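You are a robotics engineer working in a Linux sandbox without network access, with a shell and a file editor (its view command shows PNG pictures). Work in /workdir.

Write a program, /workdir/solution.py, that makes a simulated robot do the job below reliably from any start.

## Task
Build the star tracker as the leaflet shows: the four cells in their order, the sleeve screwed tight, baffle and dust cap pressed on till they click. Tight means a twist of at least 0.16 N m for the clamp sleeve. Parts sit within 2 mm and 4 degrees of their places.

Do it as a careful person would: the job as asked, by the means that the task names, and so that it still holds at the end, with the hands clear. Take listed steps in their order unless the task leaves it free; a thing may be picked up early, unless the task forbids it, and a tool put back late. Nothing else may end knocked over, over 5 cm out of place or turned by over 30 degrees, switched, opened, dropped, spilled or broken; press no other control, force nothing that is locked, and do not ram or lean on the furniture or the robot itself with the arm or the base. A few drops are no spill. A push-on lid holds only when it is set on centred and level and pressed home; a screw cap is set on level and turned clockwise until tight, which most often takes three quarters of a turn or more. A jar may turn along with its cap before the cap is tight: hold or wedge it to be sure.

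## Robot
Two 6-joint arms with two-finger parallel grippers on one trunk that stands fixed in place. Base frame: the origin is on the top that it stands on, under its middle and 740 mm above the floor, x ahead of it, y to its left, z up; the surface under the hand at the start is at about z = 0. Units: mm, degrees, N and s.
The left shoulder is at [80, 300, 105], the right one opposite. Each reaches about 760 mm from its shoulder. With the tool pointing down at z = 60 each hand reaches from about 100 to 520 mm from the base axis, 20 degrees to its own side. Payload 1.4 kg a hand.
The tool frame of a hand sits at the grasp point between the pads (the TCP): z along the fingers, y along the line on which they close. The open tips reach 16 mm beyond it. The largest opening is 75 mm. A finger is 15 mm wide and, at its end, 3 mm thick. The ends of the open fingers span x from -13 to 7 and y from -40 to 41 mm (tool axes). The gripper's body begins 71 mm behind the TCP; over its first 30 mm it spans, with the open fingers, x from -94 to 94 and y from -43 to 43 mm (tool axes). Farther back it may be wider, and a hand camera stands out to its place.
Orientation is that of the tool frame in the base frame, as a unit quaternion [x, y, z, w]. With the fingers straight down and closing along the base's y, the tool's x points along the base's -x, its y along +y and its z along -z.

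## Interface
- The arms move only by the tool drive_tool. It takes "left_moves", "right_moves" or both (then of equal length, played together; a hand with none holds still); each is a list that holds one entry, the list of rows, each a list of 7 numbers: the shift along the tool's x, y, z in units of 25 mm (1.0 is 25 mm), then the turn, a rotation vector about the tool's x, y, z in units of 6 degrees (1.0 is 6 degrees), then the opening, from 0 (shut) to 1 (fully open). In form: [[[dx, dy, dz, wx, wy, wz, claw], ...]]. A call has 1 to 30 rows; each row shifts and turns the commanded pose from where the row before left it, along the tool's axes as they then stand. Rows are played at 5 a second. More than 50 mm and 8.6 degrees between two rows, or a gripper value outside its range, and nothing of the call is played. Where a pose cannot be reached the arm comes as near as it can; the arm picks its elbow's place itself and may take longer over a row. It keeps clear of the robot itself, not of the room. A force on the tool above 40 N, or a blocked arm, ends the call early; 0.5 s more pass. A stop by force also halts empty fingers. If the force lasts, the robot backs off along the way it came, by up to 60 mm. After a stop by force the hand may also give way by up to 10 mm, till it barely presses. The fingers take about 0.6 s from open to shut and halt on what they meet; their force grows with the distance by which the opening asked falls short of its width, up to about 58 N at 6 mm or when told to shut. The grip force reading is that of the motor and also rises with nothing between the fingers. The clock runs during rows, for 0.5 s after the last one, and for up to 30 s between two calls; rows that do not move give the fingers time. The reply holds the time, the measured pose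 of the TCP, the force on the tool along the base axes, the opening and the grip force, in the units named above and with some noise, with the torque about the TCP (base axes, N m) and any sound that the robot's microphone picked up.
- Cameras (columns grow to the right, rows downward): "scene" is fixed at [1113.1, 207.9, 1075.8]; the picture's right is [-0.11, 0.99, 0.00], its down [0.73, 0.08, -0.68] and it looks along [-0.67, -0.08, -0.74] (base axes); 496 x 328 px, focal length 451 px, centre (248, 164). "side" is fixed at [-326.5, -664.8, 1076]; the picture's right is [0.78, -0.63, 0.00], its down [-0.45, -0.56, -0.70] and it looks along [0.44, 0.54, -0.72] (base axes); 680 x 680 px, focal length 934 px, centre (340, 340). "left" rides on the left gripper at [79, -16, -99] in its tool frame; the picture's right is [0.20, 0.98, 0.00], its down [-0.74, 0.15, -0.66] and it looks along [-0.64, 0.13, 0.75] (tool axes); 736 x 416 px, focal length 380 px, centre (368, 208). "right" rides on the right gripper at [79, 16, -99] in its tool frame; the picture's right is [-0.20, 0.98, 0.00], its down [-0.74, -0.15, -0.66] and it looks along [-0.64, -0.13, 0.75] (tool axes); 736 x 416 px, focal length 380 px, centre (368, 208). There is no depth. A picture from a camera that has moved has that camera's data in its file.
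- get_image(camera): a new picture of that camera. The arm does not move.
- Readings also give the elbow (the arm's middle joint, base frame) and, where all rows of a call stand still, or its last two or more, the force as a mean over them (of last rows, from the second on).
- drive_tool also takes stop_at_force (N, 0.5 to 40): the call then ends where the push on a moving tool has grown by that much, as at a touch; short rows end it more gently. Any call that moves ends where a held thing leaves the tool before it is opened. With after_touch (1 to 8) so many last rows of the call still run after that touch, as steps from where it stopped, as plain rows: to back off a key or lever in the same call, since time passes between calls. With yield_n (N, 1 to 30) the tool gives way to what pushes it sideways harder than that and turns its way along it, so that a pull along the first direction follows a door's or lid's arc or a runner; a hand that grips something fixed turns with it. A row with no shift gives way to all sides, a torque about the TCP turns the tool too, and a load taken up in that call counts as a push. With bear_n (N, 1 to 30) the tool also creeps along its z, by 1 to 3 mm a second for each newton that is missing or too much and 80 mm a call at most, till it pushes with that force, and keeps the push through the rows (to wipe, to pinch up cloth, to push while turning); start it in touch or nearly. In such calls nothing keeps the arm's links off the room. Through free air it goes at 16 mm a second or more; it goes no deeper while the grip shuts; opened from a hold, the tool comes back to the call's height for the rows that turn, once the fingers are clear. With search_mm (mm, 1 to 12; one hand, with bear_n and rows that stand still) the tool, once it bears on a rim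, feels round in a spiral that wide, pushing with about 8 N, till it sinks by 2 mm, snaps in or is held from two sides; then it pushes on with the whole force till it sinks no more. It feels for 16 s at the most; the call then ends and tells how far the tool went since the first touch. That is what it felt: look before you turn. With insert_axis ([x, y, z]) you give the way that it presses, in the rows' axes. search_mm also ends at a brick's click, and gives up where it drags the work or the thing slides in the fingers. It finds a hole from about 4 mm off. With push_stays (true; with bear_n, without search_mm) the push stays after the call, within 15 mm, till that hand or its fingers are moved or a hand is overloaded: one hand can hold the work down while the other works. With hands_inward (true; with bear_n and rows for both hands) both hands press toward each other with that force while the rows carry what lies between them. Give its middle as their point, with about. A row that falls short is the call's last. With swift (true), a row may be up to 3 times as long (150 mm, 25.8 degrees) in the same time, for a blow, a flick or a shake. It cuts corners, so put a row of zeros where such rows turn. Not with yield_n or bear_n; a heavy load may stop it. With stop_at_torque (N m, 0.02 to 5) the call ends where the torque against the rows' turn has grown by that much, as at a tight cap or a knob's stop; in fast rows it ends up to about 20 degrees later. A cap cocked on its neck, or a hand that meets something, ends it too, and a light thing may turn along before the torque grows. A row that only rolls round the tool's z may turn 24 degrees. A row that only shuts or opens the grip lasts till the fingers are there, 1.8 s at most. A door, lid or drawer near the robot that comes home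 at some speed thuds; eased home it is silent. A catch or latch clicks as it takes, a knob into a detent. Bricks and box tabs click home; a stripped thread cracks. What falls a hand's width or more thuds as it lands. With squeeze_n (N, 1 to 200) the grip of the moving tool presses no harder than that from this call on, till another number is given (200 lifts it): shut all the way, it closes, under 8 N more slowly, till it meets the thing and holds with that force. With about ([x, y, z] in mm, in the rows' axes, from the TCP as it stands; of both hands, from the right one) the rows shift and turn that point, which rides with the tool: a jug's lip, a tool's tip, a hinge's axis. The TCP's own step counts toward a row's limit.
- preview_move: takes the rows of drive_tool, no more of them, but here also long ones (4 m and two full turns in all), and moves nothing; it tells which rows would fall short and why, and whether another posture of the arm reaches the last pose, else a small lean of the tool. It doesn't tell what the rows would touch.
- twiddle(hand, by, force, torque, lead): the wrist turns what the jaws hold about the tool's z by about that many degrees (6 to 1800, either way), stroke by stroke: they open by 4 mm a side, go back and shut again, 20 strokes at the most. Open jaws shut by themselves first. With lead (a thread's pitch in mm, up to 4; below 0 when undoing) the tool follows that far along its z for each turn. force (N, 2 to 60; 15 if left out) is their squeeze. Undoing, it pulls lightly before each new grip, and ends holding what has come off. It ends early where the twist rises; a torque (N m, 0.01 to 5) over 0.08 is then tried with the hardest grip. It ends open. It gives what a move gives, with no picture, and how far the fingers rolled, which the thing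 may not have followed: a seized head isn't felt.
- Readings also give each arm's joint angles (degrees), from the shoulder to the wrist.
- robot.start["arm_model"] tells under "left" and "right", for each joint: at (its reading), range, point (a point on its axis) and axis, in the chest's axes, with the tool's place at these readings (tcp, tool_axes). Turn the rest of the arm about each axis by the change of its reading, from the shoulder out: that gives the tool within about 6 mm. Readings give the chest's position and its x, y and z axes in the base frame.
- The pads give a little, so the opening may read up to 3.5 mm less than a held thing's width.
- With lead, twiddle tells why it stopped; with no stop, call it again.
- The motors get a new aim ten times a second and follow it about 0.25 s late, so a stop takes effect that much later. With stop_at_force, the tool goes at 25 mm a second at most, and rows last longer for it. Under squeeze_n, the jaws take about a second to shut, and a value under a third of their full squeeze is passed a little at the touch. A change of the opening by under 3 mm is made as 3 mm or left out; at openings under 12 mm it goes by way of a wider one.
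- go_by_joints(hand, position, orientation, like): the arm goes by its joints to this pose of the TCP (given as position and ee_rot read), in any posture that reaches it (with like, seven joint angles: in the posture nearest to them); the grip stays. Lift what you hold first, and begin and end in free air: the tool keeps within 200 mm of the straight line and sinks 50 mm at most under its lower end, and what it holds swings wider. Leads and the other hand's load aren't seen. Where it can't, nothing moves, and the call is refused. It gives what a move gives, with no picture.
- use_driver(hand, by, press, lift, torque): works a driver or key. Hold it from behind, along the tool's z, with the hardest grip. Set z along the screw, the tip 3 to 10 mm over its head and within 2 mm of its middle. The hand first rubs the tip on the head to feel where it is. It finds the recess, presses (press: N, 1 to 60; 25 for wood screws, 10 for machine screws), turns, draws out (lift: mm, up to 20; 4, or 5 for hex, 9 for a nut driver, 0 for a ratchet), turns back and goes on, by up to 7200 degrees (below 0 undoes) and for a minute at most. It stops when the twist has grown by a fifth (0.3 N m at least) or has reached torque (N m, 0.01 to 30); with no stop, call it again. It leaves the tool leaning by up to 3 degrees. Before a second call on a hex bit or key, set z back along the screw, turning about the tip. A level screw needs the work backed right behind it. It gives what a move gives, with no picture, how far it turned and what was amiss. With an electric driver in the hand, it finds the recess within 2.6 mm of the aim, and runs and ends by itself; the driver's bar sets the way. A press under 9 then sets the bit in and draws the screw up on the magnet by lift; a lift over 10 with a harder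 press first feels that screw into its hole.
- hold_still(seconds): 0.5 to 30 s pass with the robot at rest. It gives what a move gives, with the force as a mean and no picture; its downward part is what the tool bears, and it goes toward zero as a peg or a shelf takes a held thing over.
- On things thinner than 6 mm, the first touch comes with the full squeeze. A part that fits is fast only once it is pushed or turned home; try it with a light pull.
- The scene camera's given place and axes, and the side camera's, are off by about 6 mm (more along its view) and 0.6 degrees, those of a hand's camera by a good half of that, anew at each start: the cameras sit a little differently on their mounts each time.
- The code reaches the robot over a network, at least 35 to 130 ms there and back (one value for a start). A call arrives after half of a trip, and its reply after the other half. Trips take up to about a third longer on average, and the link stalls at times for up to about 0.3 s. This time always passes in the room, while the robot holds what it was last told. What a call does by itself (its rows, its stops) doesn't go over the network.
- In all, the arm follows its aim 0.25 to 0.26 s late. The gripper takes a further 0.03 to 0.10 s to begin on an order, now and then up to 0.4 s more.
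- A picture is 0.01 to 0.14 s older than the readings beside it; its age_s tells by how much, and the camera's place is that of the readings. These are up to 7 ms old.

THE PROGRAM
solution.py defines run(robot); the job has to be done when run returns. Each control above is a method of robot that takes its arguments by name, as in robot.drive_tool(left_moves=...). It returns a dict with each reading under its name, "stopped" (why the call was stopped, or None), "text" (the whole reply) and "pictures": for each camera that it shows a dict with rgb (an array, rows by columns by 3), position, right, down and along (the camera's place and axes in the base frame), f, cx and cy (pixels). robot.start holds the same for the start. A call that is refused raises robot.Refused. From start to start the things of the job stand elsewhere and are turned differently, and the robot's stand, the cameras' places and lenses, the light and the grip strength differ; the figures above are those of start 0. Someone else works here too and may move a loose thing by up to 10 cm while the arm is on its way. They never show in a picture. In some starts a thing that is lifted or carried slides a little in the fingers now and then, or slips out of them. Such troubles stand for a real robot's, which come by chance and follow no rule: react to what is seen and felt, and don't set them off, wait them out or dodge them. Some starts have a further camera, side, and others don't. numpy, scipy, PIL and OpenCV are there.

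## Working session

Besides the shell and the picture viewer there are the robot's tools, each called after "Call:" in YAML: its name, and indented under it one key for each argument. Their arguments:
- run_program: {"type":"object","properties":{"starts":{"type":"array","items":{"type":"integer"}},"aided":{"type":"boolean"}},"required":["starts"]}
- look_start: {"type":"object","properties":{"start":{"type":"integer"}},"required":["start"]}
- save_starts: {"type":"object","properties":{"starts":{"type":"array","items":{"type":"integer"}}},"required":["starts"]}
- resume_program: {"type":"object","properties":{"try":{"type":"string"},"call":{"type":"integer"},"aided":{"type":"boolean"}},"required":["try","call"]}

Start 0 reads:
t: 0.0
left_position: [399.1, 292.0, 115.2]
left_ee_rot: [-0.004, 1.0, -0.011, 0.0]
left_ft_force: [-0.3, -1.1, -0.3]
left_moment: [0.01, -0.02, 0.0]
left_finger_gap: 75.1
left_gripper_force: 0.1
left_joint angles: [0.6, 24.8, 0.0, 76.5, 78.7, 88.7, 1.1]
left_elbow: [191.0, 298.8, 345.1]
right_position: [400.8, -293.5, 122.4]
right_ee_rot: [0.004, 1.0, 0.008, -0.002]
right_ft_force: [-0.3, 0.0, -0.7]
right_moment: [-0.02, 0.02, 0.0]
right_finger_gap: 75.1
right_gripper_force: 0.0
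right_joint angles: [0.5, 25.6, 0.0, 73.7, 80.8, 89.1, 1.0]
right_elbow: [194.2, -299.0, 342.9]
chest position: [0.2, 0.1, 105.0]
chest axes: [[1.0, 0.0, 0.0], [0.0, 1.0, 0.0], [0.0, 0.0, 1.0]]
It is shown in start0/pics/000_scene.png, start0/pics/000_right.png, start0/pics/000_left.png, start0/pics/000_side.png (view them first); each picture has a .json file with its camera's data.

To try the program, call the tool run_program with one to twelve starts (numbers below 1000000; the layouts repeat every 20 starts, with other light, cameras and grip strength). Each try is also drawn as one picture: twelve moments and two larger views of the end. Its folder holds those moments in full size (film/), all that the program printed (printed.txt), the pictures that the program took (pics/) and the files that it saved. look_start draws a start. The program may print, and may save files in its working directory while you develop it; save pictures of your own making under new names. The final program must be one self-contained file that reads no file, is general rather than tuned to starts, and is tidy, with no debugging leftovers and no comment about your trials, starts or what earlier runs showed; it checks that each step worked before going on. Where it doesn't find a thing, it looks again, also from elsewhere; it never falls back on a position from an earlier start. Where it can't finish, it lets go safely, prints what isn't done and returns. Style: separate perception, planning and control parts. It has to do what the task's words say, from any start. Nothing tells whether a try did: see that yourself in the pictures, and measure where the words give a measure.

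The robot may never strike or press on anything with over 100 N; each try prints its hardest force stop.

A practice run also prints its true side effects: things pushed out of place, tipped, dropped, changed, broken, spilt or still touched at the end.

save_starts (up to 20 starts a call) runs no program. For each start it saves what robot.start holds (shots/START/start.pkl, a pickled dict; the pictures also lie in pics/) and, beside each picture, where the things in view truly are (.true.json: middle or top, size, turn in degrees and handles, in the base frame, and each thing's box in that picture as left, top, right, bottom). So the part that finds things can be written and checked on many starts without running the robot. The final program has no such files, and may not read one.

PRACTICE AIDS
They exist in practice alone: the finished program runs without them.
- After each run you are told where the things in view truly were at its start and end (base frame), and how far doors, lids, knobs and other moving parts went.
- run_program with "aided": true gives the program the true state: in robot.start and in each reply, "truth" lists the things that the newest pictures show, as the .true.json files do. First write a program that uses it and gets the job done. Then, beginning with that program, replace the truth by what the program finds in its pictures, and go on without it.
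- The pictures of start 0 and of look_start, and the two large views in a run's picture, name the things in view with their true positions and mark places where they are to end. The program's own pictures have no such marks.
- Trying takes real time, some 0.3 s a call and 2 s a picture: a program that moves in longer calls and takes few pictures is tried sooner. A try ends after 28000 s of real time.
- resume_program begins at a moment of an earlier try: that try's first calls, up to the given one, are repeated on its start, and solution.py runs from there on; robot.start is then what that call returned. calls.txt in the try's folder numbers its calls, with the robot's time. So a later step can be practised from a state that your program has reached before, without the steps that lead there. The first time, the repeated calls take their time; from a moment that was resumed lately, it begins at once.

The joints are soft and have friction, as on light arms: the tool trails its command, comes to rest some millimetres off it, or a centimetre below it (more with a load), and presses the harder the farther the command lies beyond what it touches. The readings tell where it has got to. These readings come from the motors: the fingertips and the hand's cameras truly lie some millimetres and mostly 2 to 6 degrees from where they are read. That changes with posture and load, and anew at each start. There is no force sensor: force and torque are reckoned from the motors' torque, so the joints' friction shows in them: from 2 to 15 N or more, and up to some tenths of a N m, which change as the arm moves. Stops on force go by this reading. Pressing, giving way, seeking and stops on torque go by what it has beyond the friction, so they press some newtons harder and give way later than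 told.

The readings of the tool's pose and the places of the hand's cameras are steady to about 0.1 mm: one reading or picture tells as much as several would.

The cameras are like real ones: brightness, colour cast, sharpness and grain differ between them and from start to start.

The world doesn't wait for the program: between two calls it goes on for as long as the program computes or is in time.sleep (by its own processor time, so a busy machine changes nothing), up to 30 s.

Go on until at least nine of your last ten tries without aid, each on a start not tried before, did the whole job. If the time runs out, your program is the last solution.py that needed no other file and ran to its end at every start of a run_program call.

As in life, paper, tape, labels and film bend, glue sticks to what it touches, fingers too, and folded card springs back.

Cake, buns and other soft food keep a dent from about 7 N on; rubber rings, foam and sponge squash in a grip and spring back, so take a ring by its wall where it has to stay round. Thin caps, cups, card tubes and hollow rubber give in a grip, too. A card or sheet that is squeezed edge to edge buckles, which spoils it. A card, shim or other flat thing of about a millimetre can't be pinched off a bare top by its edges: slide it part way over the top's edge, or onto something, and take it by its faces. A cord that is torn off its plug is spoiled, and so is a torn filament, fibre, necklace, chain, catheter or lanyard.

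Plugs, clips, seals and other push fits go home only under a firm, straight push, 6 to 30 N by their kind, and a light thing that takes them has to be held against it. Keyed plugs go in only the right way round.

```bash
cd /workdir; ls -laR . | head -50; cat start0/pics/*.json; nproc; free -g; python3 -V
```

```text
.:
total 16
drwxr-xr-x  4 agent agent 4096 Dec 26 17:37 .
drwxr-xr-x 22 root  root  4096 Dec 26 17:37 ..
drwxr-xr-x  2 agent agent 4096 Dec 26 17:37 pics
drwxr-xr-x  3 agent agent 4096 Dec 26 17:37 start0

./pics:
total 8
drwxr-xr-x 2 agent agent 4096 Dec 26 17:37 .
drwxr-xr-x 4 agent agent 4096 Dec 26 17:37 ..

./start0:
total 12
drwxr-xr-x 3 agent agent 4096 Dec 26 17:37 .
drwxr-xr-x 4 agent agent 4096 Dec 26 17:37 ..
drwxr-xr-x 2 agent agent 4096 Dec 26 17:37 pics

./start0/pics:
total 1636
drwxr-xr-x 2 agent agent   4096 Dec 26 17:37 .
drwxr-xr-x 3 agent agent   4096 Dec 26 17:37 ..
-rw-r--r-- 1 agent agent    194 Jan  1  1970 000_left.json
-rw-r--r-- 1 agent agent 402677 Jan  1  1970 000_left.png
-rw-r--r-- 1 agent agent    196 Jan  1  1970 000_right.json
-rw-r--r-- 1 agent agent 252523 Jan  1  1970 000_right.png
-rw-r--r-- 1 agent agent    197 Jan  1  1970 000_scene.json
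-rw-r--r-- 1 agent agent 208801 Jan  1  1970 000_scene.png
-rw-r--r-- 1 agent agent    198 Jan  1  1970 000_side.json
-rw-r--r-- 1 agent agent 779192 Jan  1  1970 000_side.png
{"position": [319.8, 277.6, 215.1], "right": [-0.2118, 0.977, -0.0243], "down": [0.7357, 0.1757, 0.6541], "along": [0.6434, 0.1208, -0.7561], "f": 380.3, "cx": 368.0, "cy": 208.0, "age_s": 0.03}{"position": [322.6, -277.1, 222.2], "right": [0.211, 0.9774, 0.0138], "down": [0.7384, -0.1686, 0.6529], "along": [0.6404, -0.1276, -0.7574], "f": 380.3, "cx": 368.0, "cy": 208.0, "age_s": 0.025}{"position": [1113.1, 207.9, 1075.8], "right": [-0.1139, 0.9935, 0.0], "down": [0.7309, 0.0838, -0.6773], "along": [-0.6729, -0.0772, -0.7357], "f": 450.6, "cx": 248.0, "cy": 164.0, "age_s": 0.053}{"position": [-326.5, -664.8, 1076.0], "right": [0.7779, -0.6283, 0.0], "down": [-0.4495, -0.5565, -0.6988], "along": [0.4391, 0.5436, -0.7153], "f": 934.1, "cx": 340.0, "cy": 340.0, "age_s": 0.053}2
               total        used        free      shared  buff/cache   available
Mem:               3           0           3           0           0           3
Swap:              0           0           0
Python 3.13.15
```

View /workdir/start0/pics/000_scene.png

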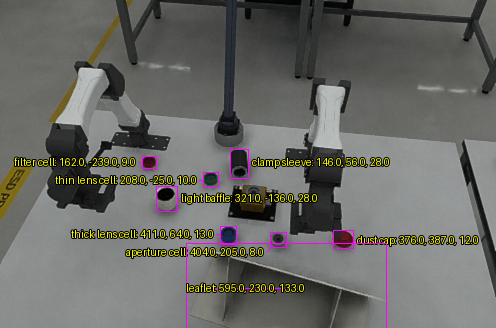

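View /workdir/start0/pics/000_right.png

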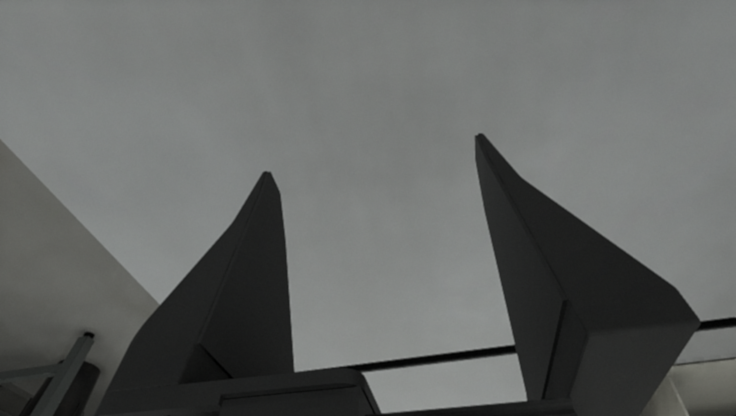

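View /workdir/start0/pics/000_left.png

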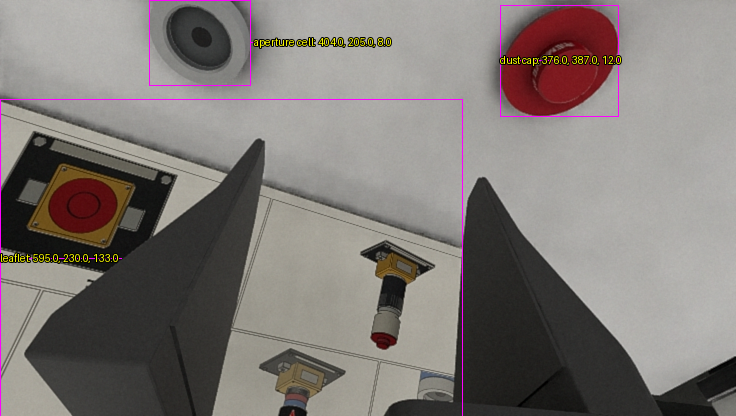

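View /workdir/start0/pics/000_side.png

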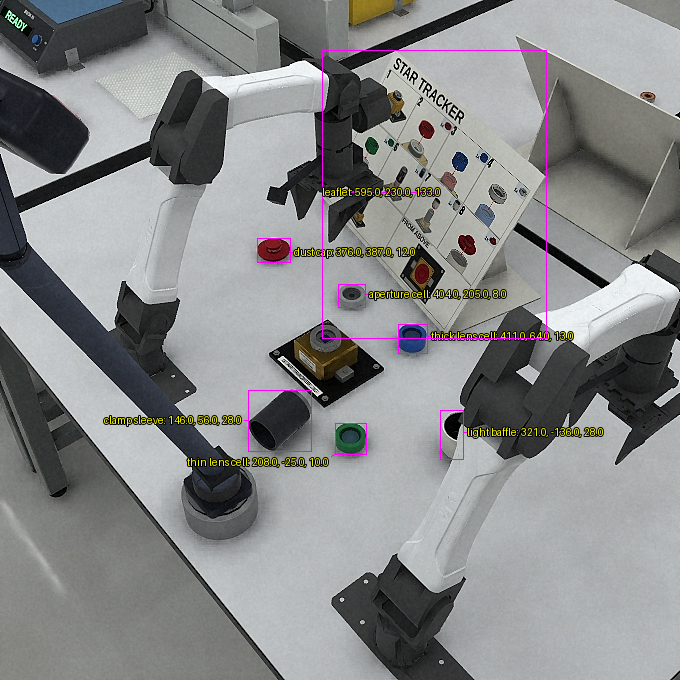

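Call:
save_starts:
  starts: [0,1,2,3,4,5,6,7,8,9,10,11,12,13,14,15,16,17,18,19]

```text
shots/0: start.pkl, pics/000_scene.true.json, pics/000_right.true.json, pics/000_left.true.json, pics/000_side.true.json
shots/1: start.pkl, pics/000_scene.true.json, pics/000_right.true.json, pics/000_left.true.json, pics/000_side.true.json
shots/2: start.pkl, pics/000_scene.true.json, pics/000_right.true.json, pics/000_left.true.json, pics/000_side.true.json
shots/3: start.pkl, pics/000_scene.true.json, pics/000_right.true.json, pics/000_left.true.json, pics/000_side.true.json
shots/4: start.pkl, pics/000_scene.true.json, pics/000_right.true.json, pics/000_left.true.json, pics/000_side.true.json
shots/5: start.pkl, pics/000_scene.true.json, pics/000_right.true.json, pics/000_left.true.json, pics/000_side.true.json
shots/6: start.pkl, pics/000_scene.true.json, pics/000_right.true.json, pics/000_left.true.json, pics/000_side.true.json
shots/7: start.pkl, pics/000_scene.true.json, pics/000_right.true.json, pics/000_left.true.json, pics/000_side.true.json
shots/8: start.pkl, pics/000_scene.true.json, pics/000_right.true.json, pics/000_left.true.json, pics/000_side.true.json
shots/9: start.pkl, pics/000_scene.true.json, pics/000_right.true.json, pics/000_left.true.json, pics/000_side.true.json
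shots/10: start.pkl, pics/000_scene.true.json, pics/000_right.true.json, pics/000_left.true.json, pics/000_side.true.json
shots/11: start.pkl, pics/000_scene.true.json, pics/000_right.true.json, pics/000_left.true.json, pics/000_side.true.json
shots/12: start.pkl, pics/000_scene.true.json, pics/000_right.true.json, pics/000_left.true.json, pics/000_side.true.json
shots/13: start.pkl, pics/000_scene.true.json, pics/000_right.true.json, pics/000_left.true.json, pics/000_side.true.json
shots/14: start.pkl, pics/000_scene.true.json, pics/000_right.true.json, pics/000_left.true.json, pics/000_side.true.json
shots/15: start.pkl, pics/000_scene.true.json, pics/000_right.true.json, pics/000_left.true.json, pics/000_side.true.json
shots/16: start.pkl, pics/000_scene.true.json, pics/000_right.true.json, pics/000_left.true.json, pics/000_side.true.json
shots/17: start.pkl, pics/000_scene.true.json, pics/000_right.true.json, pics/000_left.true.json, pics/000_side.true.json
shots/18: start.pkl, pics/000_scene.true.json, pics/000_right.true.json, pics/000_left.true.json, pics/000_side.true.json
shots/19: start.pkl, pics/000_scene.true.json, pics/000_right.true.json, pics/000_left.true.json, pics/000_side.true.json
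```

```bash
cd /workdir; ls shots/0 shots/0/pics; for f in shots/0/pics/*.true.json; do echo $f; cat $f; echo; done; python3 -c "
import pickle
d=pickle.load(open('shots/0/start.pkl','rb'))
for k,v in d.items():
    if k=='pictures':
        for c,p in v.items(): print(c,{a:(b.shape if a=='rgb' else b) for a,b in p.items()})
    else: print(k,':',v)
"; python3 -c "import numpy,scipy,cv2,PIL; print(numpy.__version__,scipy.__version__,cv2.__version__,PIL.__version__)"; pip list 2>/dev/null; which gcc g++ cc
```

```text
shots/0:
pics
start.pkl

shots/0/pics:
000_left.json
000_left.png
000_left.true.json
000_right.json
000_right.png
000_right.true.json
000_scene.json
000_scene.png
000_scene.true.json
000_side.json
000_side.png
000_side.true.json
shots/0/pics/000_left.true.json
{"time_s": 0.0, "things": [{"name": "filter cell", "centre": [162.0, -239.0, 9.0], "size": [45.0, 45.0, 17.0], "yaw": 68.0, "tilt": 0, "foot_top_z": [0.0, 17.0]}, {"name": "thick lens cell", "centre": [411.0, 64.0, 13.0], "size": [45.0, 45.0, 25.0], "yaw": -98.0, "tilt": 0, "foot_top_z": [0.0, 25.0]}, {"name": "aperture cell", "centre": [404.0, 205.0, 8.0], "size": [45.0, 45.0, 16.0], "yaw": 122.0, "tilt": 0, "foot_top_z": [0.0, 16.0], "box": [149, 0, 250, 85]}, {"name": "thin lens cell", "centre": [208.0, -25.0, 10.0], "size": [45.0, 45.0, 20.0], "yaw": -76.0, "tilt": 0, "foot_top_z": [0.0, 20.0]}, {"name": "clamp sleeve", "centre": [146.0, 56.0, 28.0], "size": [56.0, 56.0, 79.0], "yaw": -169.0, "tilt": 90, "foot_top_z": [0.0, 56.0]}, {"name": "light baffle", "centre": [321.0, -136.0, 28.0], "size": [58.0, 58.0, 56.0], "yaw": -140.0, "tilt": 0, "foot_top_z": [0.0, 56.0]}, {"name": "dust cap", "centre": [376.0, 387.0, 12.0], "size": [58.0, 58.0, 23.0], "yaw": 70.0, "tilt": 0, "foot_top_z": [0.0, 23.0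], "box": [500, 5, 618, 116]}, {"name": "leaflet", "centre": [595.0, 230.0, 133.0], "size": [420.0, 193.0, 265.0], "yaw": -100.0, "tilt": 0, "foot_top_z": [0.0, 265.0], "box": [0, 99, 462, 416]}]}
shots/0/pics/000_right.true.json
{"time_s": 0.0, "things": [{"name": "filter cell", "centre": [162.0, -239.0, 9.0], "size": [45.0, 45.0, 17.0], "yaw": 68.0, "tilt": 0, "foot_top_z": [0.0, 17.0]}, {"name": "thick lens cell", "centre": [411.0, 64.0, 13.0], "size": [45.0, 45.0, 25.0], "yaw": -98.0, "tilt": 0, "foot_top_z": [0.0, 25.0]}, {"name": "aperture cell", "centre": [404.0, 205.0, 8.0], "size": [45.0, 45.0, 16.0], "yaw": 122.0, "tilt": 0, "foot_top_z": [0.0, 16.0]}, {"name": "thin lens cell", "centre": [208.0, -25.0, 10.0], "size": [45.0, 45.0, 20.0], "yaw": -76.0, "tilt": 0, "foot_top_z": [0.0, 20.0]}, {"name": "clamp sleeve", "centre": [146.0, 56.0, 28.0], "size": [56.0, 56.0, 79.0], "yaw": -169.0, "tilt": 90, "foot_top_z": [0.0, 56.0]}, {"name": "light baffle", "centre": [321.0, -136.0, 28.0], "size": [58.0, 58.0, 56.0], "yaw": -140.0, "tilt": 0, "foot_top_z": [0.0, 56.0]}, {"name": "dust cap", "centre": [376.0, 387.0, 12.0], "size": [58.0, 58.0, 23.0], "yaw": 70.0, "tilt": 0, "foot_top_z": [0.0, 23.0]}, {"name": "leaflet", "centre": [595.0, 230.0, 133.0], "size": [420.0, 193.0, 265.0], "yaw": -100.0, "tilt": 0, "foot_top_z": [0.0, 265.0]}]}
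shots/0/pics/000_scene.true.json
{"time_s": 0.0, "things": [{"name": "filter cell", "centre": [162.0, -239.0, 9.0], "size": [45.0, 45.0, 17.0], "yaw": 68.0, "tilt": 0, "foot_top_z": [0.0, 17.0], "box": [142, 156, 156, 168]}, {"name": "thick lens cell", "centre": [411.0, 64.0, 13.0], "size": [45.0, 45.0, 25.0], "yaw": -98.0, "tilt": 0, "foot_top_z": [0.0, 25.0], "box": [220, 226, 236, 244]}, {"name": "aperture cell", "centre": [404.0, 205.0, 8.0], "size": [45.0, 45.0, 16.0], "yaw": 122.0, "tilt": 0, "foot_top_z": [0.0, 16.0], "box": [270, 232, 286, 247]}, {"name": "thin lens cell", "centre": [208.0, -25.0, 10.0], "size": [45.0, 45.0, 20.0], "yaw": -76.0, "tilt": 0, "foot_top_z": [0.0, 20.0], "box": [203, 172, 218, 186]}, {"name": "clamp sleeve", "centre": [146.0, 56.0, 28.0], "size": [56.0, 56.0, 79.0], "yaw": -169.0, "tilt": 90, "foot_top_z": [0.0, 56.0], "box": [230, 149, 248, 178]}, {"name": "light baffle", "centre": [321.0, -136.0, 28.0], "size": [58.0, 58.0, 56.0], "yaw": -140.0, "tilt": 0, "foot_top_z": [0.0, 56.0], "box": [156, 186, 177, 211]}, {"name": "dust cap", "centre": [376.0, 387.0, 12.0], "size": [58.0, 58.0, 23.0], "yaw": 70.0, "tilt": 0, "foot_top_z": [0.0, 23.0], "box": [333, 230, 353, 248]}, {"name": "leaflet", "centre": [595.0, 230.0, 133.0], "size": [420.0, 193.0, 265.0], "yaw": -100.0, "tilt": 0, "foot_top_z": [0.0, 265.0], "box": [186, 243, 386, 328]}]}
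shots/0/pics/000_side.true.json
{"time_s": 0.0, "things": [{"name": "filter cell", "centre": [162.0, -239.0, 9.0], "size": [45.0, 45.0, 17.0], "yaw": 68.0, "tilt": 0, "foot_top_z": [0.0, 17.0]}, {"name": "thick lens cell", "centre": [411.0, 64.0, 13.0], "size": [45.0, 45.0, 25.0], "yaw": -98.0, "tilt": 0, "foot_top_z": [0.0, 25.0], "box": [398, 324, 427, 353]}, {"name": "aperture cell", "centre": [404.0, 205.0, 8.0], "size": [45.0, 45.0, 16.0], "yaw": 122.0, "tilt": 0, "foot_top_z": [0.0, 16.0], "box": [338, 284, 365, 307]}, {"name": "thin lens cell", "centre": [208.0, -25.0, 10.0], "size": [45.0, 45.0, 20.0], "yaw": -76.0, "tilt": 0, "foot_top_z": [0.0, 20.0], "box": [335, 423, 366, 454]}, {"name": "clamp sleeve", "centre": [146.0, 56.0, 28.0], "size": [56.0, 56.0, 79.0], "yaw": -169.0, "tilt": 90, "foot_top_z": [0.0, 56.0], "box": [248, 390, 311, 451]}, {"name": "light baffle", "centre": [321.0, -136.0, 28.0], "size": [58.0, 58.0, 56.0], "yaw": -140.0, "tilt": 0, "foot_top_z": [0.0, 56.0], "box": [440, 410, 463, 459]}, {"name": "dust cap", "centre": [376.0, 387.0, 12.0], "size": [58.0, 58.0, 23.0], "yaw": 70.0, "tilt": 0, "foot_top_z": [0.0, 23.0], "box": [257, 238, 290, 262]}, {"name": "leaflet", "centre": [595.0, 230.0, 133.0], "size": [420.0, 193.0, 265.0], "yaw": -100.0, "tilt": 0, "foot_top_z": [0.0, 265.0], "box": [322, 50, 546, 338]}]}
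stopped : None
text : t: 0.0
left_position: [399.1, 292.0, 115.2]
left_ee_rot: [-0.004, 1.0, -0.011, 0.0]
left_ft_force: [-0.3, -1.1, -0.3]
left_moment: [0.01, -0.02, 0.0]
left_finger_gap: 75.1
left_gripper_force: 0.1
left_joint angles: [0.6, 24.8, 0.0, 76.5, 78.7, 88.7, 1.1]
left_elbow: [191.0, 298.8, 345.1]
right_position: [400.8, -293.5, 122.4]
right_ee_rot: [0.004, 1.0, 0.008, -0.002]
right_ft_force: [-0.3, 0.0, -0.7]
right_moment: [-0.02, 0.02, 0.0]
right_finger_gap: 75.1
right_gripper_force: 0.0
right_joint angles: [0.5, 25.6, 0.0, 73.7, 80.8, 89.1, 1.0]
right_elbow: [194.2, -299.0, 342.9]
chest position: [0.2, 0.1, 105.0]
chest axes: [[1.0, 0.0, 0.0], [0.0, 1.0, 0.0], [0.0, 0.0, 1.0]]
t : 0.0
left_position : [399.1, 292.0, 115.2]
left_ee_rot : [-0.004, 1.0, -0.011, 0.0]
left_ft_force : [-0.3, -1.1, -0.3]
left_moment : [0.01, -0.02, 0.0]
left_finger_gap : 75.1
left_gripper_force : 0.1
left_joint angles : [0.6, 24.8, 0.0, 76.5, 78.7, 88.7, 1.1]
left_elbow : [191.0, 298.8, 345.1]
right_position : [400.8, -293.5, 122.4]
right_ee_rot : [0.004, 1.0, 0.008, -0.002]
right_ft_force : [-0.3, 0.0, -0.7]
right_moment : [-0.02, 0.02, 0.0]
right_finger_gap : 75.1
right_gripper_force : 0.0
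right_joint angles : [0.5, 25.6, 0.0, 73.7, 80.8, 89.1, 1.0]
right_elbow : [194.2, -299.0, 342.9]
chest position : [0.2, 0.1, 105.0]
chest axes : [[1.0, 0.0, 0.0], [0.0, 1.0, 0.0], [0.0, 0.0, 1.0]]
scene {'position': array([1113.1,  207.9, 1075.8]), 'right': array([-0.1139,  0.9935,  0.    ]), 'down': array([ 0.7309,  0.0838, -0.6773]), 'along': array([-0.6729, -0.0772, -0.7357]), 'f': 450.6, 'cx': 248.0, 'cy': 164.0, 'age_s': 0.053, 'rgb': (328, 496, 3)}
right {'position': array([ 322.6, -277.1,  222.2]), 'right': array([0.211 , 0.9774, 0.0138]), 'down': array([ 0.7384, -0.1686,  0.6529]), 'along': array([ 0.6404, -0.1276, -0.7574]), 'f': 380.3, 'cx': 368.0, 'cy': 208.0, 'age_s': 0.025, 'rgb': (416, 736, 3)}
left {'position': array([319.8, 277.6, 215.1]), 'right': array([-0.2118,  0.977 , -0.0243]), 'down': array([0.7357, 0.1757, 0.6541]), 'along': array([ 0.6434,  0.1208, -0.7561]), 'f': 380.3, 'cx': 368.0, 'cy': 208.0, 'age_s': 0.03, 'rgb': (416, 736, 3)}
side {'position': array([-326.5, -664.8, 1076. ]), 'right': array([ 0.7779, -0.6283,  0.    ]), 'down': array([-0.4495, -0.5565, -0.6988]), 'along': array([ 0.4391,  0.5436, -0.7153]), 'f': 934.1, 'cx': 340.0, 'cy': 340.0, 'age_s': 0.053, 'rgb': (680, 680, 3)}
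arm_model : {'left': {'at': [0.58, 24.83, 0.0, 76.46, 78.66, 88.69, 1.11], 'range': [[-148.0, 173.0], [-88.0, 118.0], [0.0, 0.0], [2.0, 175.0], [-88.0, 88.0], [2.0, 178.0], [-118.0, 118.0]], 'point': [[60.0, 300.0, -40.9], [80.0, 299.8, 0.0], [80.0, 299.8, 0.0], [190.9, 298.6, 239.6], [442.9, 296.1, 250.5], [482.4, 295.7, 176.5], [443.0, 295.3, 141.2]], 'axis': [[0.0, 0.0, -1.0], [0.0102, 0.9999, 0.0], [0.0, 0.0, 0.0], [0.0102, 0.9999, 0.0], [0.0102, 0.9999, 0.0], [0.9999, -0.0102, 0.0009], [-0.0007, 0.0229, 0.9997]], 'slides': [False, False, False, False, False, False, False], 'tcp': [399.1, 291.9, 10.2], 'tool_axes': [[-1.0, -0.0092, -0.0005], [-0.0091, 0.9997, -0.0229], [0.0007, -0.0229, -0.9997]]}, 'right': {'at': [0.51, 25.6, 0.0, 73.74, 80.84, 89.1, 0.98], 'range': [[-148.0, 173.0], [-88.0, 118.0], [0.0, 0.0], [2.0, 175.0], [-88.0, 88.0], [2.0, 178.0], [-118.0, 118.0]], 'point': [[60.0, -300.0, -40.9], [80.0, -299.8, 0.0], [80.0, -299.8, 0.0], [194.1, -298.8, 238.1], [445.6, -296.5, 257.6], [484.8, -296.2, 183.4], [445.2, -296.0, 148.3]], 'axis': [[0.0, 0.0, 1.0], [-0.009, 1.0, 0.0], [0.0, 0.0, 0.0], [-0.009, 1.0, 0.0], [-0.009, 1.0, 0.0], [-1.0, -0.009, 0.0031], [-0.0032, 0.0158, -0.9999]], 'slides': [False, False, False, False, False, False, False], 'tcp': [400.8, -293.6, 17.4], 'tool_axes': [[-1.0, 0.0082, 0.0033], [0.0083, 0.9998, 0.0157], [-0.0032, 0.0158, -0.9999]]}}
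2.3.5 1.16.1 4.12.0 12.3.0which: no gcc in (/usr/local/sbin:/usr/local/bin:/usr/sbin:/usr/bin:/sbin:/bin)
which: no g++ in (/usr/local/sbin:/usr/local/bin:/usr/sbin:/usr/bin:/sbin:/bin)
which: no cc in (/usr/local/sbin:/usr/local/bin:/usr/sbin:/usr/bin:/sbin:/bin)
```

```bash
cd /workdir; mkdir -p dev/v; cat > dev/ov.py <<'E'
import json,pickle,numpy as np
from PIL import Image
for s in range(20):
    t=json.load(open(f'shots/{s}/pics/000_scene.true.json'))['things']
    d=pickle.load(open(f'shots/{s}/start.pkl','rb'))
    print(s, d['scene']['position'], d['scene']['f'], d['scene']['rgb'].shape, d['side']['position'],d['side']['f'], d['left']['f'],d['left']['rgb'].shape, d['left_position'],d['right_position'], d['chest position'])
    for x in t: print('    ',x['name'],x['centre'],x['size'],x['yaw'],x['tilt'])
E
python3 dev/ov.py; python3 -c "
import pickle
d=pickle.load(open('shots/0/start.pkl','rb'));print(d.keys())"
```

```text
dict_keys(['stopped', 'text', 't', 'left_position', 'left_ee_rot', 'left_ft_force', 'left_moment', 'left_finger_gap', 'left_gripper_force', 'left_joint angles', 'left_elbow', 'right_position', 'right_ee_rot', 'right_ft_force', 'right_moment', 'right_finger_gap', 'right_gripper_force', 'right_joint angles', 'right_elbow', 'chest position', 'chest axes', 'pictures', 'arm_model'])Traceback (most recent call last):
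  File "/workdir/dev/ov.py", line 6, in <module>
    print(s, d['scene']['position'], d['scene']['f'], d['scene']['rgb'].shape, d['side']['position'],d['side']['f'], d['left']['f'],d['left']['rgb'].shape, d['left_position'],d['right_position'], d['chest position'])
             ~^^^^^^^^^
KeyError: 'scene'
```

```bash
cd /workdir; python3 -c "
from PIL import Image
for k in range(2):
    im=Image.new('RGB',(496*3,328*4))
    for i in range(12):
        s=k*12+i
        if s<20: im.paste(Image.open(f'shots/{s}/pics/000_scene.png'),(i%3*496,i//3*328))
    im.save(f'dev/v/scenes{k}.png')
im=Image.open('shots/0/pics/000_side.png').crop((320,40,560,340)).resize((960,1200),Image.LANCZOS);im.save('dev/v/leaf0.png')
"
```

```text
(no output)
```

```bash
cd /workdir; sed -i "s/d\['scene'\]/d['pictures']['scene']/g; s/d\['side'\]/d['pictures']['side']/g; s/d\['left'\]/d['pictures']['left']/g" dev/ov.py; python3 dev/ov.py
```

```text
0 [1113.1  207.9 1075.8] 450.6 (328, 496, 3) [-326.5 -664.8 1076. ] 934.1 380.3 (416, 736, 3) [399.1, 292.0, 115.2] [400.8, -293.5, 122.4] [0.2, 0.1, 105.0]
     filter cell [162.0, -239.0, 9.0] [45.0, 45.0, 17.0] 68.0 0
     thick lens cell [411.0, 64.0, 13.0] [45.0, 45.0, 25.0] -98.0 0
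     aperture cell [404.0, 205.0, 8.0] [45.0, 45.0, 16.0] 122.0 0
     thin lens cell [208.0, -25.0, 10.0] [45.0, 45.0, 20.0] -76.0 0
     clamp sleeve [146.0, 56.0, 28.0] [56.0, 56.0, 79.0] -169.0 90
     light baffle [321.0, -136.0, 28.0] [58.0, 58.0, 56.0] -140.0 0
     dust cap [376.0, 387.0, 12.0] [58.0, 58.0, 23.0] 70.0 0
     leaflet [595.0, 230.0, 133.0] [420.0, 193.0, 265.0] -100.0 0
1 [-168.7  860.2  964.7] 450.6 (328, 496, 3) [-258.5 -450.1  763.5] 802.2 380.3 (416, 736, 3) [398.4, 291.7, 115.1] [400.3, -292.1, 122.5] [0.0, 0.1, 105.0]
     filter cell [122.0, -138.0, 9.0] [45.0, 45.0, 17.0] 106.0 0
     thick lens cell [410.0, -124.0, 13.0] [45.0, 45.0, 25.0] -59.0 0
     aperture cell [231.0, 219.0, 8.0] [45.0, 45.0, 16.0] -55.0 0
     thin lens cell [284.0, -282.0, 10.0] [45.0, 45.0, 20.0] -46.0 0
     clamp sleeve [432.0, 114.0, 28.0] [56.0, 56.0, 79.0] -20.0 90
     light baffle [260.0, 55.0, 28.0] [58.0, 58.0, 56.0] -70.0 0
     dust cap [316.0, 290.0, 12.0] [58.0, 58.0, 23.0] 81.0 0
     leaflet [606.0, -74.0, 133.0] [420.0, 193.0, 265.0] -92.0 0
2 [-131.  -625.5  787. ] 361.4 (328, 496, 3) [-243.1  434.3  787. ] 934.1 380.3 (416, 736, 3) [399.4, 292.6, 114.6] [400.1, -293.0, 121.9] [0.1, -0.0, 105.0]
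     filter cell [198.0, -377.0, 9.0] [45.0, 45.0, 17.0] 132.0 0
     thick lens cell [334.0, -50.0, 13.0] [45.0, 45.0, 25.0] -149.0 0
     aperture cell [320.0, 243.0, 8.0] [45.0, 45.0, 16.0] 34.0 0
     thin lens cell [103.0, 0.0, 10.0] [45.0, 45.0, 20.0] -148.0 0
     clamp sleeve [330.0, 118.0, 28.0] [56.0, 56.0, 79.0] 32.0 90
     light baffle [80.0, -95.0, 28.0] [58.0, 58.0, 56.0] 88.0 0
     dust cap [164.0, 181.0, 12.0] [58.0, 58.0, 23.0] 54.0 0
     leaflet [519.0, -22.0, 133.0] [420.0, 193.0, 265.0] -90.0 0
3 [-372.4 1002.9 1285.1] 450.6 (328, 496, 3) [874.3 -75.5 793. ] 751.8 380.3 (416, 736, 3) [396.4, 292.3, 116.1] [398.6, -291.5, 122.4] [-0.0, 0.0, 105.0]
     filter cell [241.0, -510.0, 9.0] [45.0, 45.0, 17.0] 177.0 0
     thick lens cell [157.0, -246.0, 13.0] [45.0, 45.0, 25.0] 174.0 0
     aperture cell [391.0, -129.0, 8.0] [45.0, 45.0, 16.0] -106.0 0
     thin lens cell [344.0, -262.0, 10.0] [45.0, 45.0, 20.0] -167.0 0
     clamp sleeve [190.0, -64.0, 28.0] [56.0, 56.0, 79.0] -118.0 90
     light baffle [374.0, -467.0, 28.0] [58.0, 58.0, 56.0] -73.0 0
     dust cap [178.0, 80.0, 12.0] [58.0, 58.0, 23.0] 131.0 0
     leaflet [541.0, -68.0, 133.0] [420.0, 193.0, 265.0] -91.0 0
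4 [ -471.  -2437.5  1514.4] 450.6 (328, 496, 3) [ -202.3 -1506.    994.6] 934.1 380.3 (416, 736, 3) [399.0, 292.2, 115.4] [399.7, -292.9, 122.4] [-0.0, 0.1, 105.0]
     filter cell [287.0, -300.0, 9.0] [45.0, 45.0, 17.0] -137.0 0
     thick lens cell [172.0, -283.0, 13.0] [45.0, 45.0, 25.0] 168.0 0
     aperture cell [151.0, 29.0, 8.0] [45.0, 45.0, 16.0] 69.0 0
     thin lens cell [403.0, -332.0, 10.0] [45.0, 45.0, 20.0] -78.0 0
     clamp sleeve [244.0, -76.0, 28.0] [56.0, 56.0, 79.0] -163.0 90
     light baffle [383.0, -35.0, 28.0] [58.0, 58.0, 56.0] 42.0 0
     dust cap [402.0, 135.0, 12.0] [58.0, 58.0, 23.0] -125.0 0
     leaflet [593.0, -273.0, 133.0] [420.0, 193.0, 265.0] -81.0 0
5 [-344.9 -440.   670.3] 450.6 (328, 496, 3) [892.8 199.8 652.5] 747.3 380.3 (416, 736, 3) [400.8, 292.2, 120.9] [398.1, -292.8, 125.3] [-0.1, 0.0, 105.1]
     filter cell [232.0, 66.0, 9.0] [45.0, 45.0, 17.0] -146.0 0
     thick lens cell [95.0, 33.0, 13.0] [45.0, 45.0, 25.0] -174.0 0
     aperture cell [413.0, 22.0, 8.0] [45.0, 45.0, 16.0] -99.0 0
     thin lens cell [410.0, -115.0, 10.0] [45.0, 45.0, 20.0] 25.0 0
     clamp sleeve [134.0, -146.0, 28.0] [56.0, 56.0, 79.0] 53.0 90
     light baffle [349.0, -211.0, 28.0] [58.0, 58.0, 56.0] 63.0 0
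     dust cap [220.0, 192.0, 12.0] [58.0, 58.0, 23.0] 80.0 0
     leaflet [598.0, 35.0, 133.0] [420.0, 193.0, 265.0] -100.0 0
6 [-354.1  484.1  695.1] 401.7 (328, 496, 3) [673.  305.5 929.8] 647.0 380.3 (416, 736, 3) [398.8, 291.6, 111.5] [400.8, -292.3, 122.6] [-0.0, 0.0, 105.0]
     filter cell [141.0, -480.0, 9.0] [45.0, 45.0, 17.0] -4.0 0
     thick lens cell [366.0, -64.0, 13.0] [45.0, 45.0, 25.0] -47.0 0
     aperture cell [225.0, 1.0, 8.0] [45.0, 45.0, 16.0] 100.0 0
     thin lens cell [376.0, -287.0, 10.0] [45.0, 45.0, 20.0] 91.0 0
     clamp sleeve [466.0, 105.0, 28.0] [56.0, 56.0, 79.0] -42.0 90
     light baffle [180.0, -337.0, 28.0] [58.0, 58.0, 56.0] -23.0 0
     dust cap [165.0, -121.0, 12.0] [58.0, 58.0, 23.0] 30.0 0
     leaflet [586.0, -269.0, 133.0] [420.0, 193.0, 265.0] -76.0 0
7 [1193.2 -107.4  916.6] 450.6 (328, 496, 3) [-318.4 -501.3  709.5] 860.3 380.3 (416, 736, 3) [400.1, 292.4, 115.0] [399.8, -292.4, 122.3] [0.1, 0.0, 104.8]
     filter cell [152.0, -207.0, 9.0] [45.0, 45.0, 17.0] 8.0 0
     thick lens cell [392.0, -14.0, 13.0] [45.0, 45.0, 25.0] -130.0 0
     aperture cell [425.0, -163.0, 8.0] [45.0, 45.0, 16.0] -67.0 0
     thin lens cell [232.0, -302.0, 10.0] [45.0, 45.0, 20.0] 123.0 0
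     clamp sleeve [273.0, -49.0, 28.0] [56.0, 56.0, 79.0] 158.0 90
     light baffle [411.0, -330.0, 28.0] [58.0, 58.0, 56.0] -54.0 0
     dust cap [222.0, 118.0, 12.0] [58.0, 58.0, 23.0] 149.0 0
     leaflet [596.0, -205.0, 133.0] [420.0, 193.0, 265.0] -98.0 0
8 [ 798.6 -329.3  657.7] 352.8 (328, 496, 3) [-244.1  201.9 1340.2] 934.1 380.3 (416, 736, 3) [400.0, 291.7, 115.5] [400.2, -293.2, 122.5] [0.1, -0.1, 104.9]
     filter cell [157.0, -86.0, 9.0] [45.0, 45.0, 17.0] -26.0 0
     thick lens cell [305.0, 164.0, 13.0] [45.0, 45.0, 25.0] 146.0 0
     aperture cell [67.0, 104.0, 8.0] [45.0, 45.0, 16.0] 106.0 0
     thin lens cell [227.0, 153.0, 10.0] [45.0, 45.0, 20.0] 166.0 0
     clamp sleeve [437.0, -13.0, 28.0] [56.0, 56.0, 79.0] 167.0 90
     light baffle [342.0, -121.0, 28.0] [58.0, 58.0, 56.0] -145.0 0
     dust cap [254.0, 371.0, 12.0] [58.0, 58.0, 23.0] -12.0 0
     leaflet [608.0, -14.0, 133.0] [420.0, 193.0, 265.0] -91.0 0
9 [-199.2  570.8  776.7] 450.6 (328, 496, 3) [-445.6  955.2 1384.4] 934.1 380.3 (416, 736, 3) [400.0, 291.9, 116.0] [400.7, -292.4, 122.8] [-0.2, -0.1, 105.0]
     filter cell [206.0, -184.0, 9.0] [45.0, 45.0, 17.0] 19.0 0
     thick lens cell [306.0, 121.0, 13.0] [45.0, 45.0, 25.0] 145.0 0
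     aperture cell [206.0, 72.0, 8.0] [45.0, 45.0, 16.0] -13.0 0
     thin lens cell [337.0, -221.0, 10.0] [45.0, 45.0, 20.0] 48.0 0
     clamp sleeve [366.0, -91.0, 28.0] [56.0, 56.0, 79.0] 83.0 90
     light baffle [254.0, -272.0, 28.0] [58.0, 58.0, 56.0] -93.0 0
     dust cap [64.0, 104.0, 12.0] [58.0, 58.0, 23.0] -158.0 0
     leaflet [607.0, -87.0, 133.0] [420.0, 193.0, 265.0] -83.0 0
10 [ 963.6  250.  1150.1] 450.6 (328, 496, 3) [-103.6  500.2  876.7] 614.6 380.3 (416, 736, 3) [399.3, 293.0, 116.1] [399.3, -293.2, 122.2] [-0.0, 0.0, 105.0]
     filter cell [168.0, -189.0, 9.0] [45.0, 45.0, 17.0] 29.0 0
     thick lens cell [206.0, 196.0, 13.0] [45.0, 45.0, 25.0] 3.0 0
     aperture cell [346.0, 160.0, 8.0] [45.0, 45.0, 16.0] -64.0 0
     thin lens cell [163.0, -39.0, 10.0] [45.0, 45.0, 20.0] -75.0 0
     clamp sleeve [407.0, -79.0, 28.0] [56.0, 56.0, 79.0] 86.0 90
     light baffle [370.0, -193.0, 28.0] [58.0, 58.0, 56.0] 67.0 0
     dust cap [327.0, 377.0, 12.0] [58.0, 58.0, 23.0] 53.0 0
     leaflet [592.0, 28.0, 133.0] [420.0, 193.0, 265.0] -79.0 0
11 [-300.7 -742.5  936.4] 450.6 (328, 496, 3) [909.1  62.7 738. ] 704.4 380.3 (416, 736, 3) [399.1, 292.4, 114.4] [399.2, -293.0, 122.1] [0.1, 0.0, 105.2]
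     filter cell [279.0, -311.0, 9.0] [45.0, 45.0, 17.0] 8.0 0
     thick lens cell [181.0, 163.0, 13.0] [45.0, 45.0, 25.0] 97.0 0
     aperture cell [370.0, 233.0, 8.0] [45.0, 45.0, 16.0] -161.0 0
     thin lens cell [354.0, -208.0, 10.0] [45.0, 45.0, 20.0] 5.0 0
     clamp sleeve [436.0, -81.0, 28.0] [56.0, 56.0, 79.0] 127.0 90
     light baffle [170.0, -74.0, 28.0] [58.0, 58.0, 56.0] 153.0 0
     dust cap [286.0, 276.0, 12.0] [58.0, 58.0, 23.0] 14.0 0
     leaflet [618.0, 84.0, 133.0] [420.0, 193.0, 265.0] -89.0 0
12 [-10.1 479.5 823. ] 450.6 (328, 496, 3) [865.6  -2.4 811.4] 720.7 380.3 (416, 736, 3) [398.8, 292.8, 115.6] [399.4, -292.1, 122.0] [-0.0, -0.0, 105.0]
     filter cell [437.0, -162.0, 9.0] [45.0, 45.0, 17.0] 13.0 0
     thick lens cell [103.0, -141.0, 13.0] [45.0, 45.0, 25.0] -39.0 0
     aperture cell [402.0, 264.0, 8.0] [45.0, 45.0, 16.0] 16.0 0
     thin lens cell [417.0, -362.0, 10.0] [45.0, 45.0, 20.0] -134.0 0
     clamp sleeve [324.0, 119.0, 28.0] [56.0, 56.0, 79.0] -102.0 90
     light baffle [295.0, -277.0, 28.0] [58.0, 58.0, 56.0] 169.0 0
     dust cap [352.0, 16.0, 12.0] [58.0, 58.0, 23.0] -18.0 0
     leaflet [588.0, -46.0, 133.0] [420.0, 193.0, 265.0] -89.0 0
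13 [-193.   799.5 1499.1] 450.6 (328, 496, 3) [-413.1 -721.3 1499.2] 934.1 380.3 (416, 736, 3) [400.2, 292.5, 116.0] [399.5, -293.0, 122.1] [0.1, -0.0, 105.0]
     filter cell [260.0, -329.0, 9.0] [45.0, 45.0, 17.0] -55.0 0
     thick lens cell [275.0, 83.0, 13.0] [45.0, 45.0, 25.0] 92.0 0
     aperture cell [150.0, 35.0, 8.0] [45.0, 45.0, 16.0] 6.0 0
     thin lens cell [347.0, -285.0, 10.0] [45.0, 45.0, 20.0] 118.0 0
     clamp sleeve [368.0, 35.0, 28.0] [56.0, 56.0, 79.0] 92.0 90
     light baffle [394.0, -151.0, 28.0] [58.0, 58.0, 56.0] 101.0 0
     dust cap [343.0, 251.0, 12.0] [58.0, 58.0, 23.0] 73.0 0
     leaflet [585.0, -149.0, 133.0] [420.0, 193.0, 265.0] -98.0 0
14 [-581.3  650.2  942.3] 450.6 (328, 496, 3) [-326.8 -576.2  734.7] 595.2 380.3 (416, 736, 3) [400.1, 291.9, 114.3] [398.9, -291.5, 122.0] [0.0, -0.1, 104.8]
     filter cell [236.0, -338.0, 9.0] [45.0, 45.0, 17.0] 89.0 0
     thick lens cell [154.0, 53.0, 13.0] [45.0, 45.0, 25.0] 138.0 0
     aperture cell [70.0, 88.0, 8.0] [45.0, 45.0, 16.0] -154.0 0
     thin lens cell [356.0, -105.0, 11.0] [45.0, 45.0, 20.0] -102.0 6
     clamp sleeve [366.0, 91.0, 28.0] [56.0, 56.0, 79.0] 52.0 90
     light baffle [189.0, -160.0, 28.0] [58.0, 58.0, 56.0] -51.0 0
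     dust cap [408.0, 251.0, 12.0] [58.0, 58.0, 23.0] -20.0 0
     leaflet [611.0, -154.0, 133.0] [420.0, 193.0, 265.0] -88.0 0
15 [-395.4 1148.9 1177.8] 450.6 (328, 496, 3) [868.6  48.4 723.3] 729.4 380.3 (416, 736, 3) [399.9, 291.4, 116.8] [399.0, -292.5, 128.7] [-0.2, 0.1, 105.1]
     filter cell [147.0, -199.0, 9.0] [45.0, 45.0, 17.0] 100.0 0
     thick lens cell [91.0, 148.0, 13.0] [45.0, 45.0, 25.0] -178.0 0
     aperture cell [363.0, -90.0, 8.0] [45.0, 45.0, 16.0] 156.0 0
     thin lens cell [107.0, -13.0, 10.0] [45.0, 45.0, 20.0] -39.0 0
     clamp sleeve [352.0, 128.0, 28.0] [56.0, 56.0, 79.0] -134.0 90
     light baffle [292.0, -177.0, 28.0] [58.0, 58.0, 56.0] 97.0 0
     dust cap [245.0, 209.0, 12.0] [58.0, 58.0, 23.0] -106.0 0
     leaflet [560.0, -132.0, 133.0] [420.0, 193.0, 265.0] -90.0 0
16 [ -66.1 -469.6  906.5] 365.4 (328, 496, 3) [-132.5  380.6  906.3] 670.3 380.3 (416, 736, 3) [399.4, 291.5, 115.5] [401.0, -292.7, 122.6] [0.0, 0.1, 105.2]
     filter cell [114.0, -119.0, 9.0] [45.0, 45.0, 17.0] -122.0 0
     thick lens cell [292.0, 174.0, 13.0] [45.0, 45.0, 25.0] 142.0 0
     aperture cell [222.0, 335.0, 8.0] [45.0, 45.0, 16.0] 56.0 0
     thin lens cell [287.0, -209.0, 10.0] [45.0, 45.0, 20.0] -69.0 0
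     clamp sleeve [444.0, -43.0, 28.0] [56.0, 56.0, 79.0] -64.0 90
     light baffle [290.0, -373.0, 28.0] [58.0, 58.0, 56.0] -23.0 0
     dust cap [425.0, 166.0, 12.0] [58.0, 58.0, 23.0] 135.0 0
     leaflet [606.0, -43.0, 133.0] [420.0, 193.0, 265.0] -90.0 0
17 [-470.5  933.9 1332.4] 450.6 (328, 496, 3) [ 975.3  161.3 1047.3] 934.1 380.3 (416, 736, 3) [399.2, 292.6, 115.3] [400.3, -293.4, 122.7] [0.1, -0.0, 105.2]
     filter cell [230.0, -251.0, 9.0] [45.0, 45.0, 17.0] -134.0 0
     thick lens cell [171.0, -159.0, 13.0] [45.0, 45.0, 25.0] 89.0 0
     aperture cell [165.0, 71.0, 8.0] [45.0, 45.0, 16.0] 84.0 0
     thin lens cell [326.0, 40.0, 10.0] [45.0, 45.0, 20.0] -163.0 0
     clamp sleeve [289.0, 215.0, 28.0] [56.0, 56.0, 79.0] -19.0 90
     light baffle [359.0, -132.0, 28.0] [58.0, 58.0, 56.0] -143.0 0
     dust cap [94.0, 158.0, 12.0] [58.0, 58.0, 23.0] 162.0 0
     leaflet [550.0, -87.0, 133.0] [420.0, 193.0, 265.0] -92.0 0
18 [-298.5  471.6  626.9] 450.6 (328, 496, 3) [-627.3  804.6 1256.8] 934.1 380.3 (416, 736, 3) [400.4, 292.7, 120.2] [398.9, -292.3, 125.9] [0.1, 0.0, 105.1]
     filter cell [403.0, -400.0, 9.0] [45.0, 45.0, 17.0] -176.0 0
     thick lens cell [327.0, 163.0, 13.0] [45.0, 45.0, 25.0] 96.0 0
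     aperture cell [250.0, -25.0, 8.0] [45.0, 45.0, 16.0] -78.0 0
     thin lens cell [381.0, -76.0, 10.0] [45.0, 45.0, 20.0] -34.0 0
     clamp sleeve [412.0, 60.0, 28.0] [56.0, 56.0, 79.0] -138.0 90
     light baffle [419.0, -252.0, 28.0] [58.0, 58.0, 56.0] -61.0 0
     dust cap [226.0, 114.0, 12.0] [58.0, 58.0, 23.0] -121.0 0
     leaflet [583.0, -146.0, 133.0] [420.0, 193.0, 265.0] -89.0 0
19 [585.5 415.5 909.6] 396.4 (328, 496, 3) [-101.8  487.   909.7] 814.5 380.3 (416, 736, 3) [398.3, 293.2, 115.1] [399.8, -293.2, 122.0] [-0.1, -0.1, 104.9]
     filter cell [329.0, -349.0, 9.0] [45.0, 45.0, 17.0] -99.0 0
     thick lens cell [240.0, -11.0, 13.0] [45.0, 45.0, 25.0] 31.0 0
     aperture cell [425.0, 114.0, 8.0] [45.0, 45.0, 16.0] 131.0 0
     thin lens cell [406.0, -126.0, 10.0] [45.0, 45.0, 20.0] 20.0 0
     clamp sleeve [444.0, -22.0, 28.0] [56.0, 56.0, 79.0] 66.0 90
     light baffle [156.0, -237.0, 28.0] [58.0, 58.0, 56.0] -165.0 0
     dust cap [117.0, 140.0, 12.0] [58.0, 58.0, 23.0] -32.0 0
     leaflet [608.0, -271.0, 133.0] [420.0, 193.0, 265.0] -89.0 0
```

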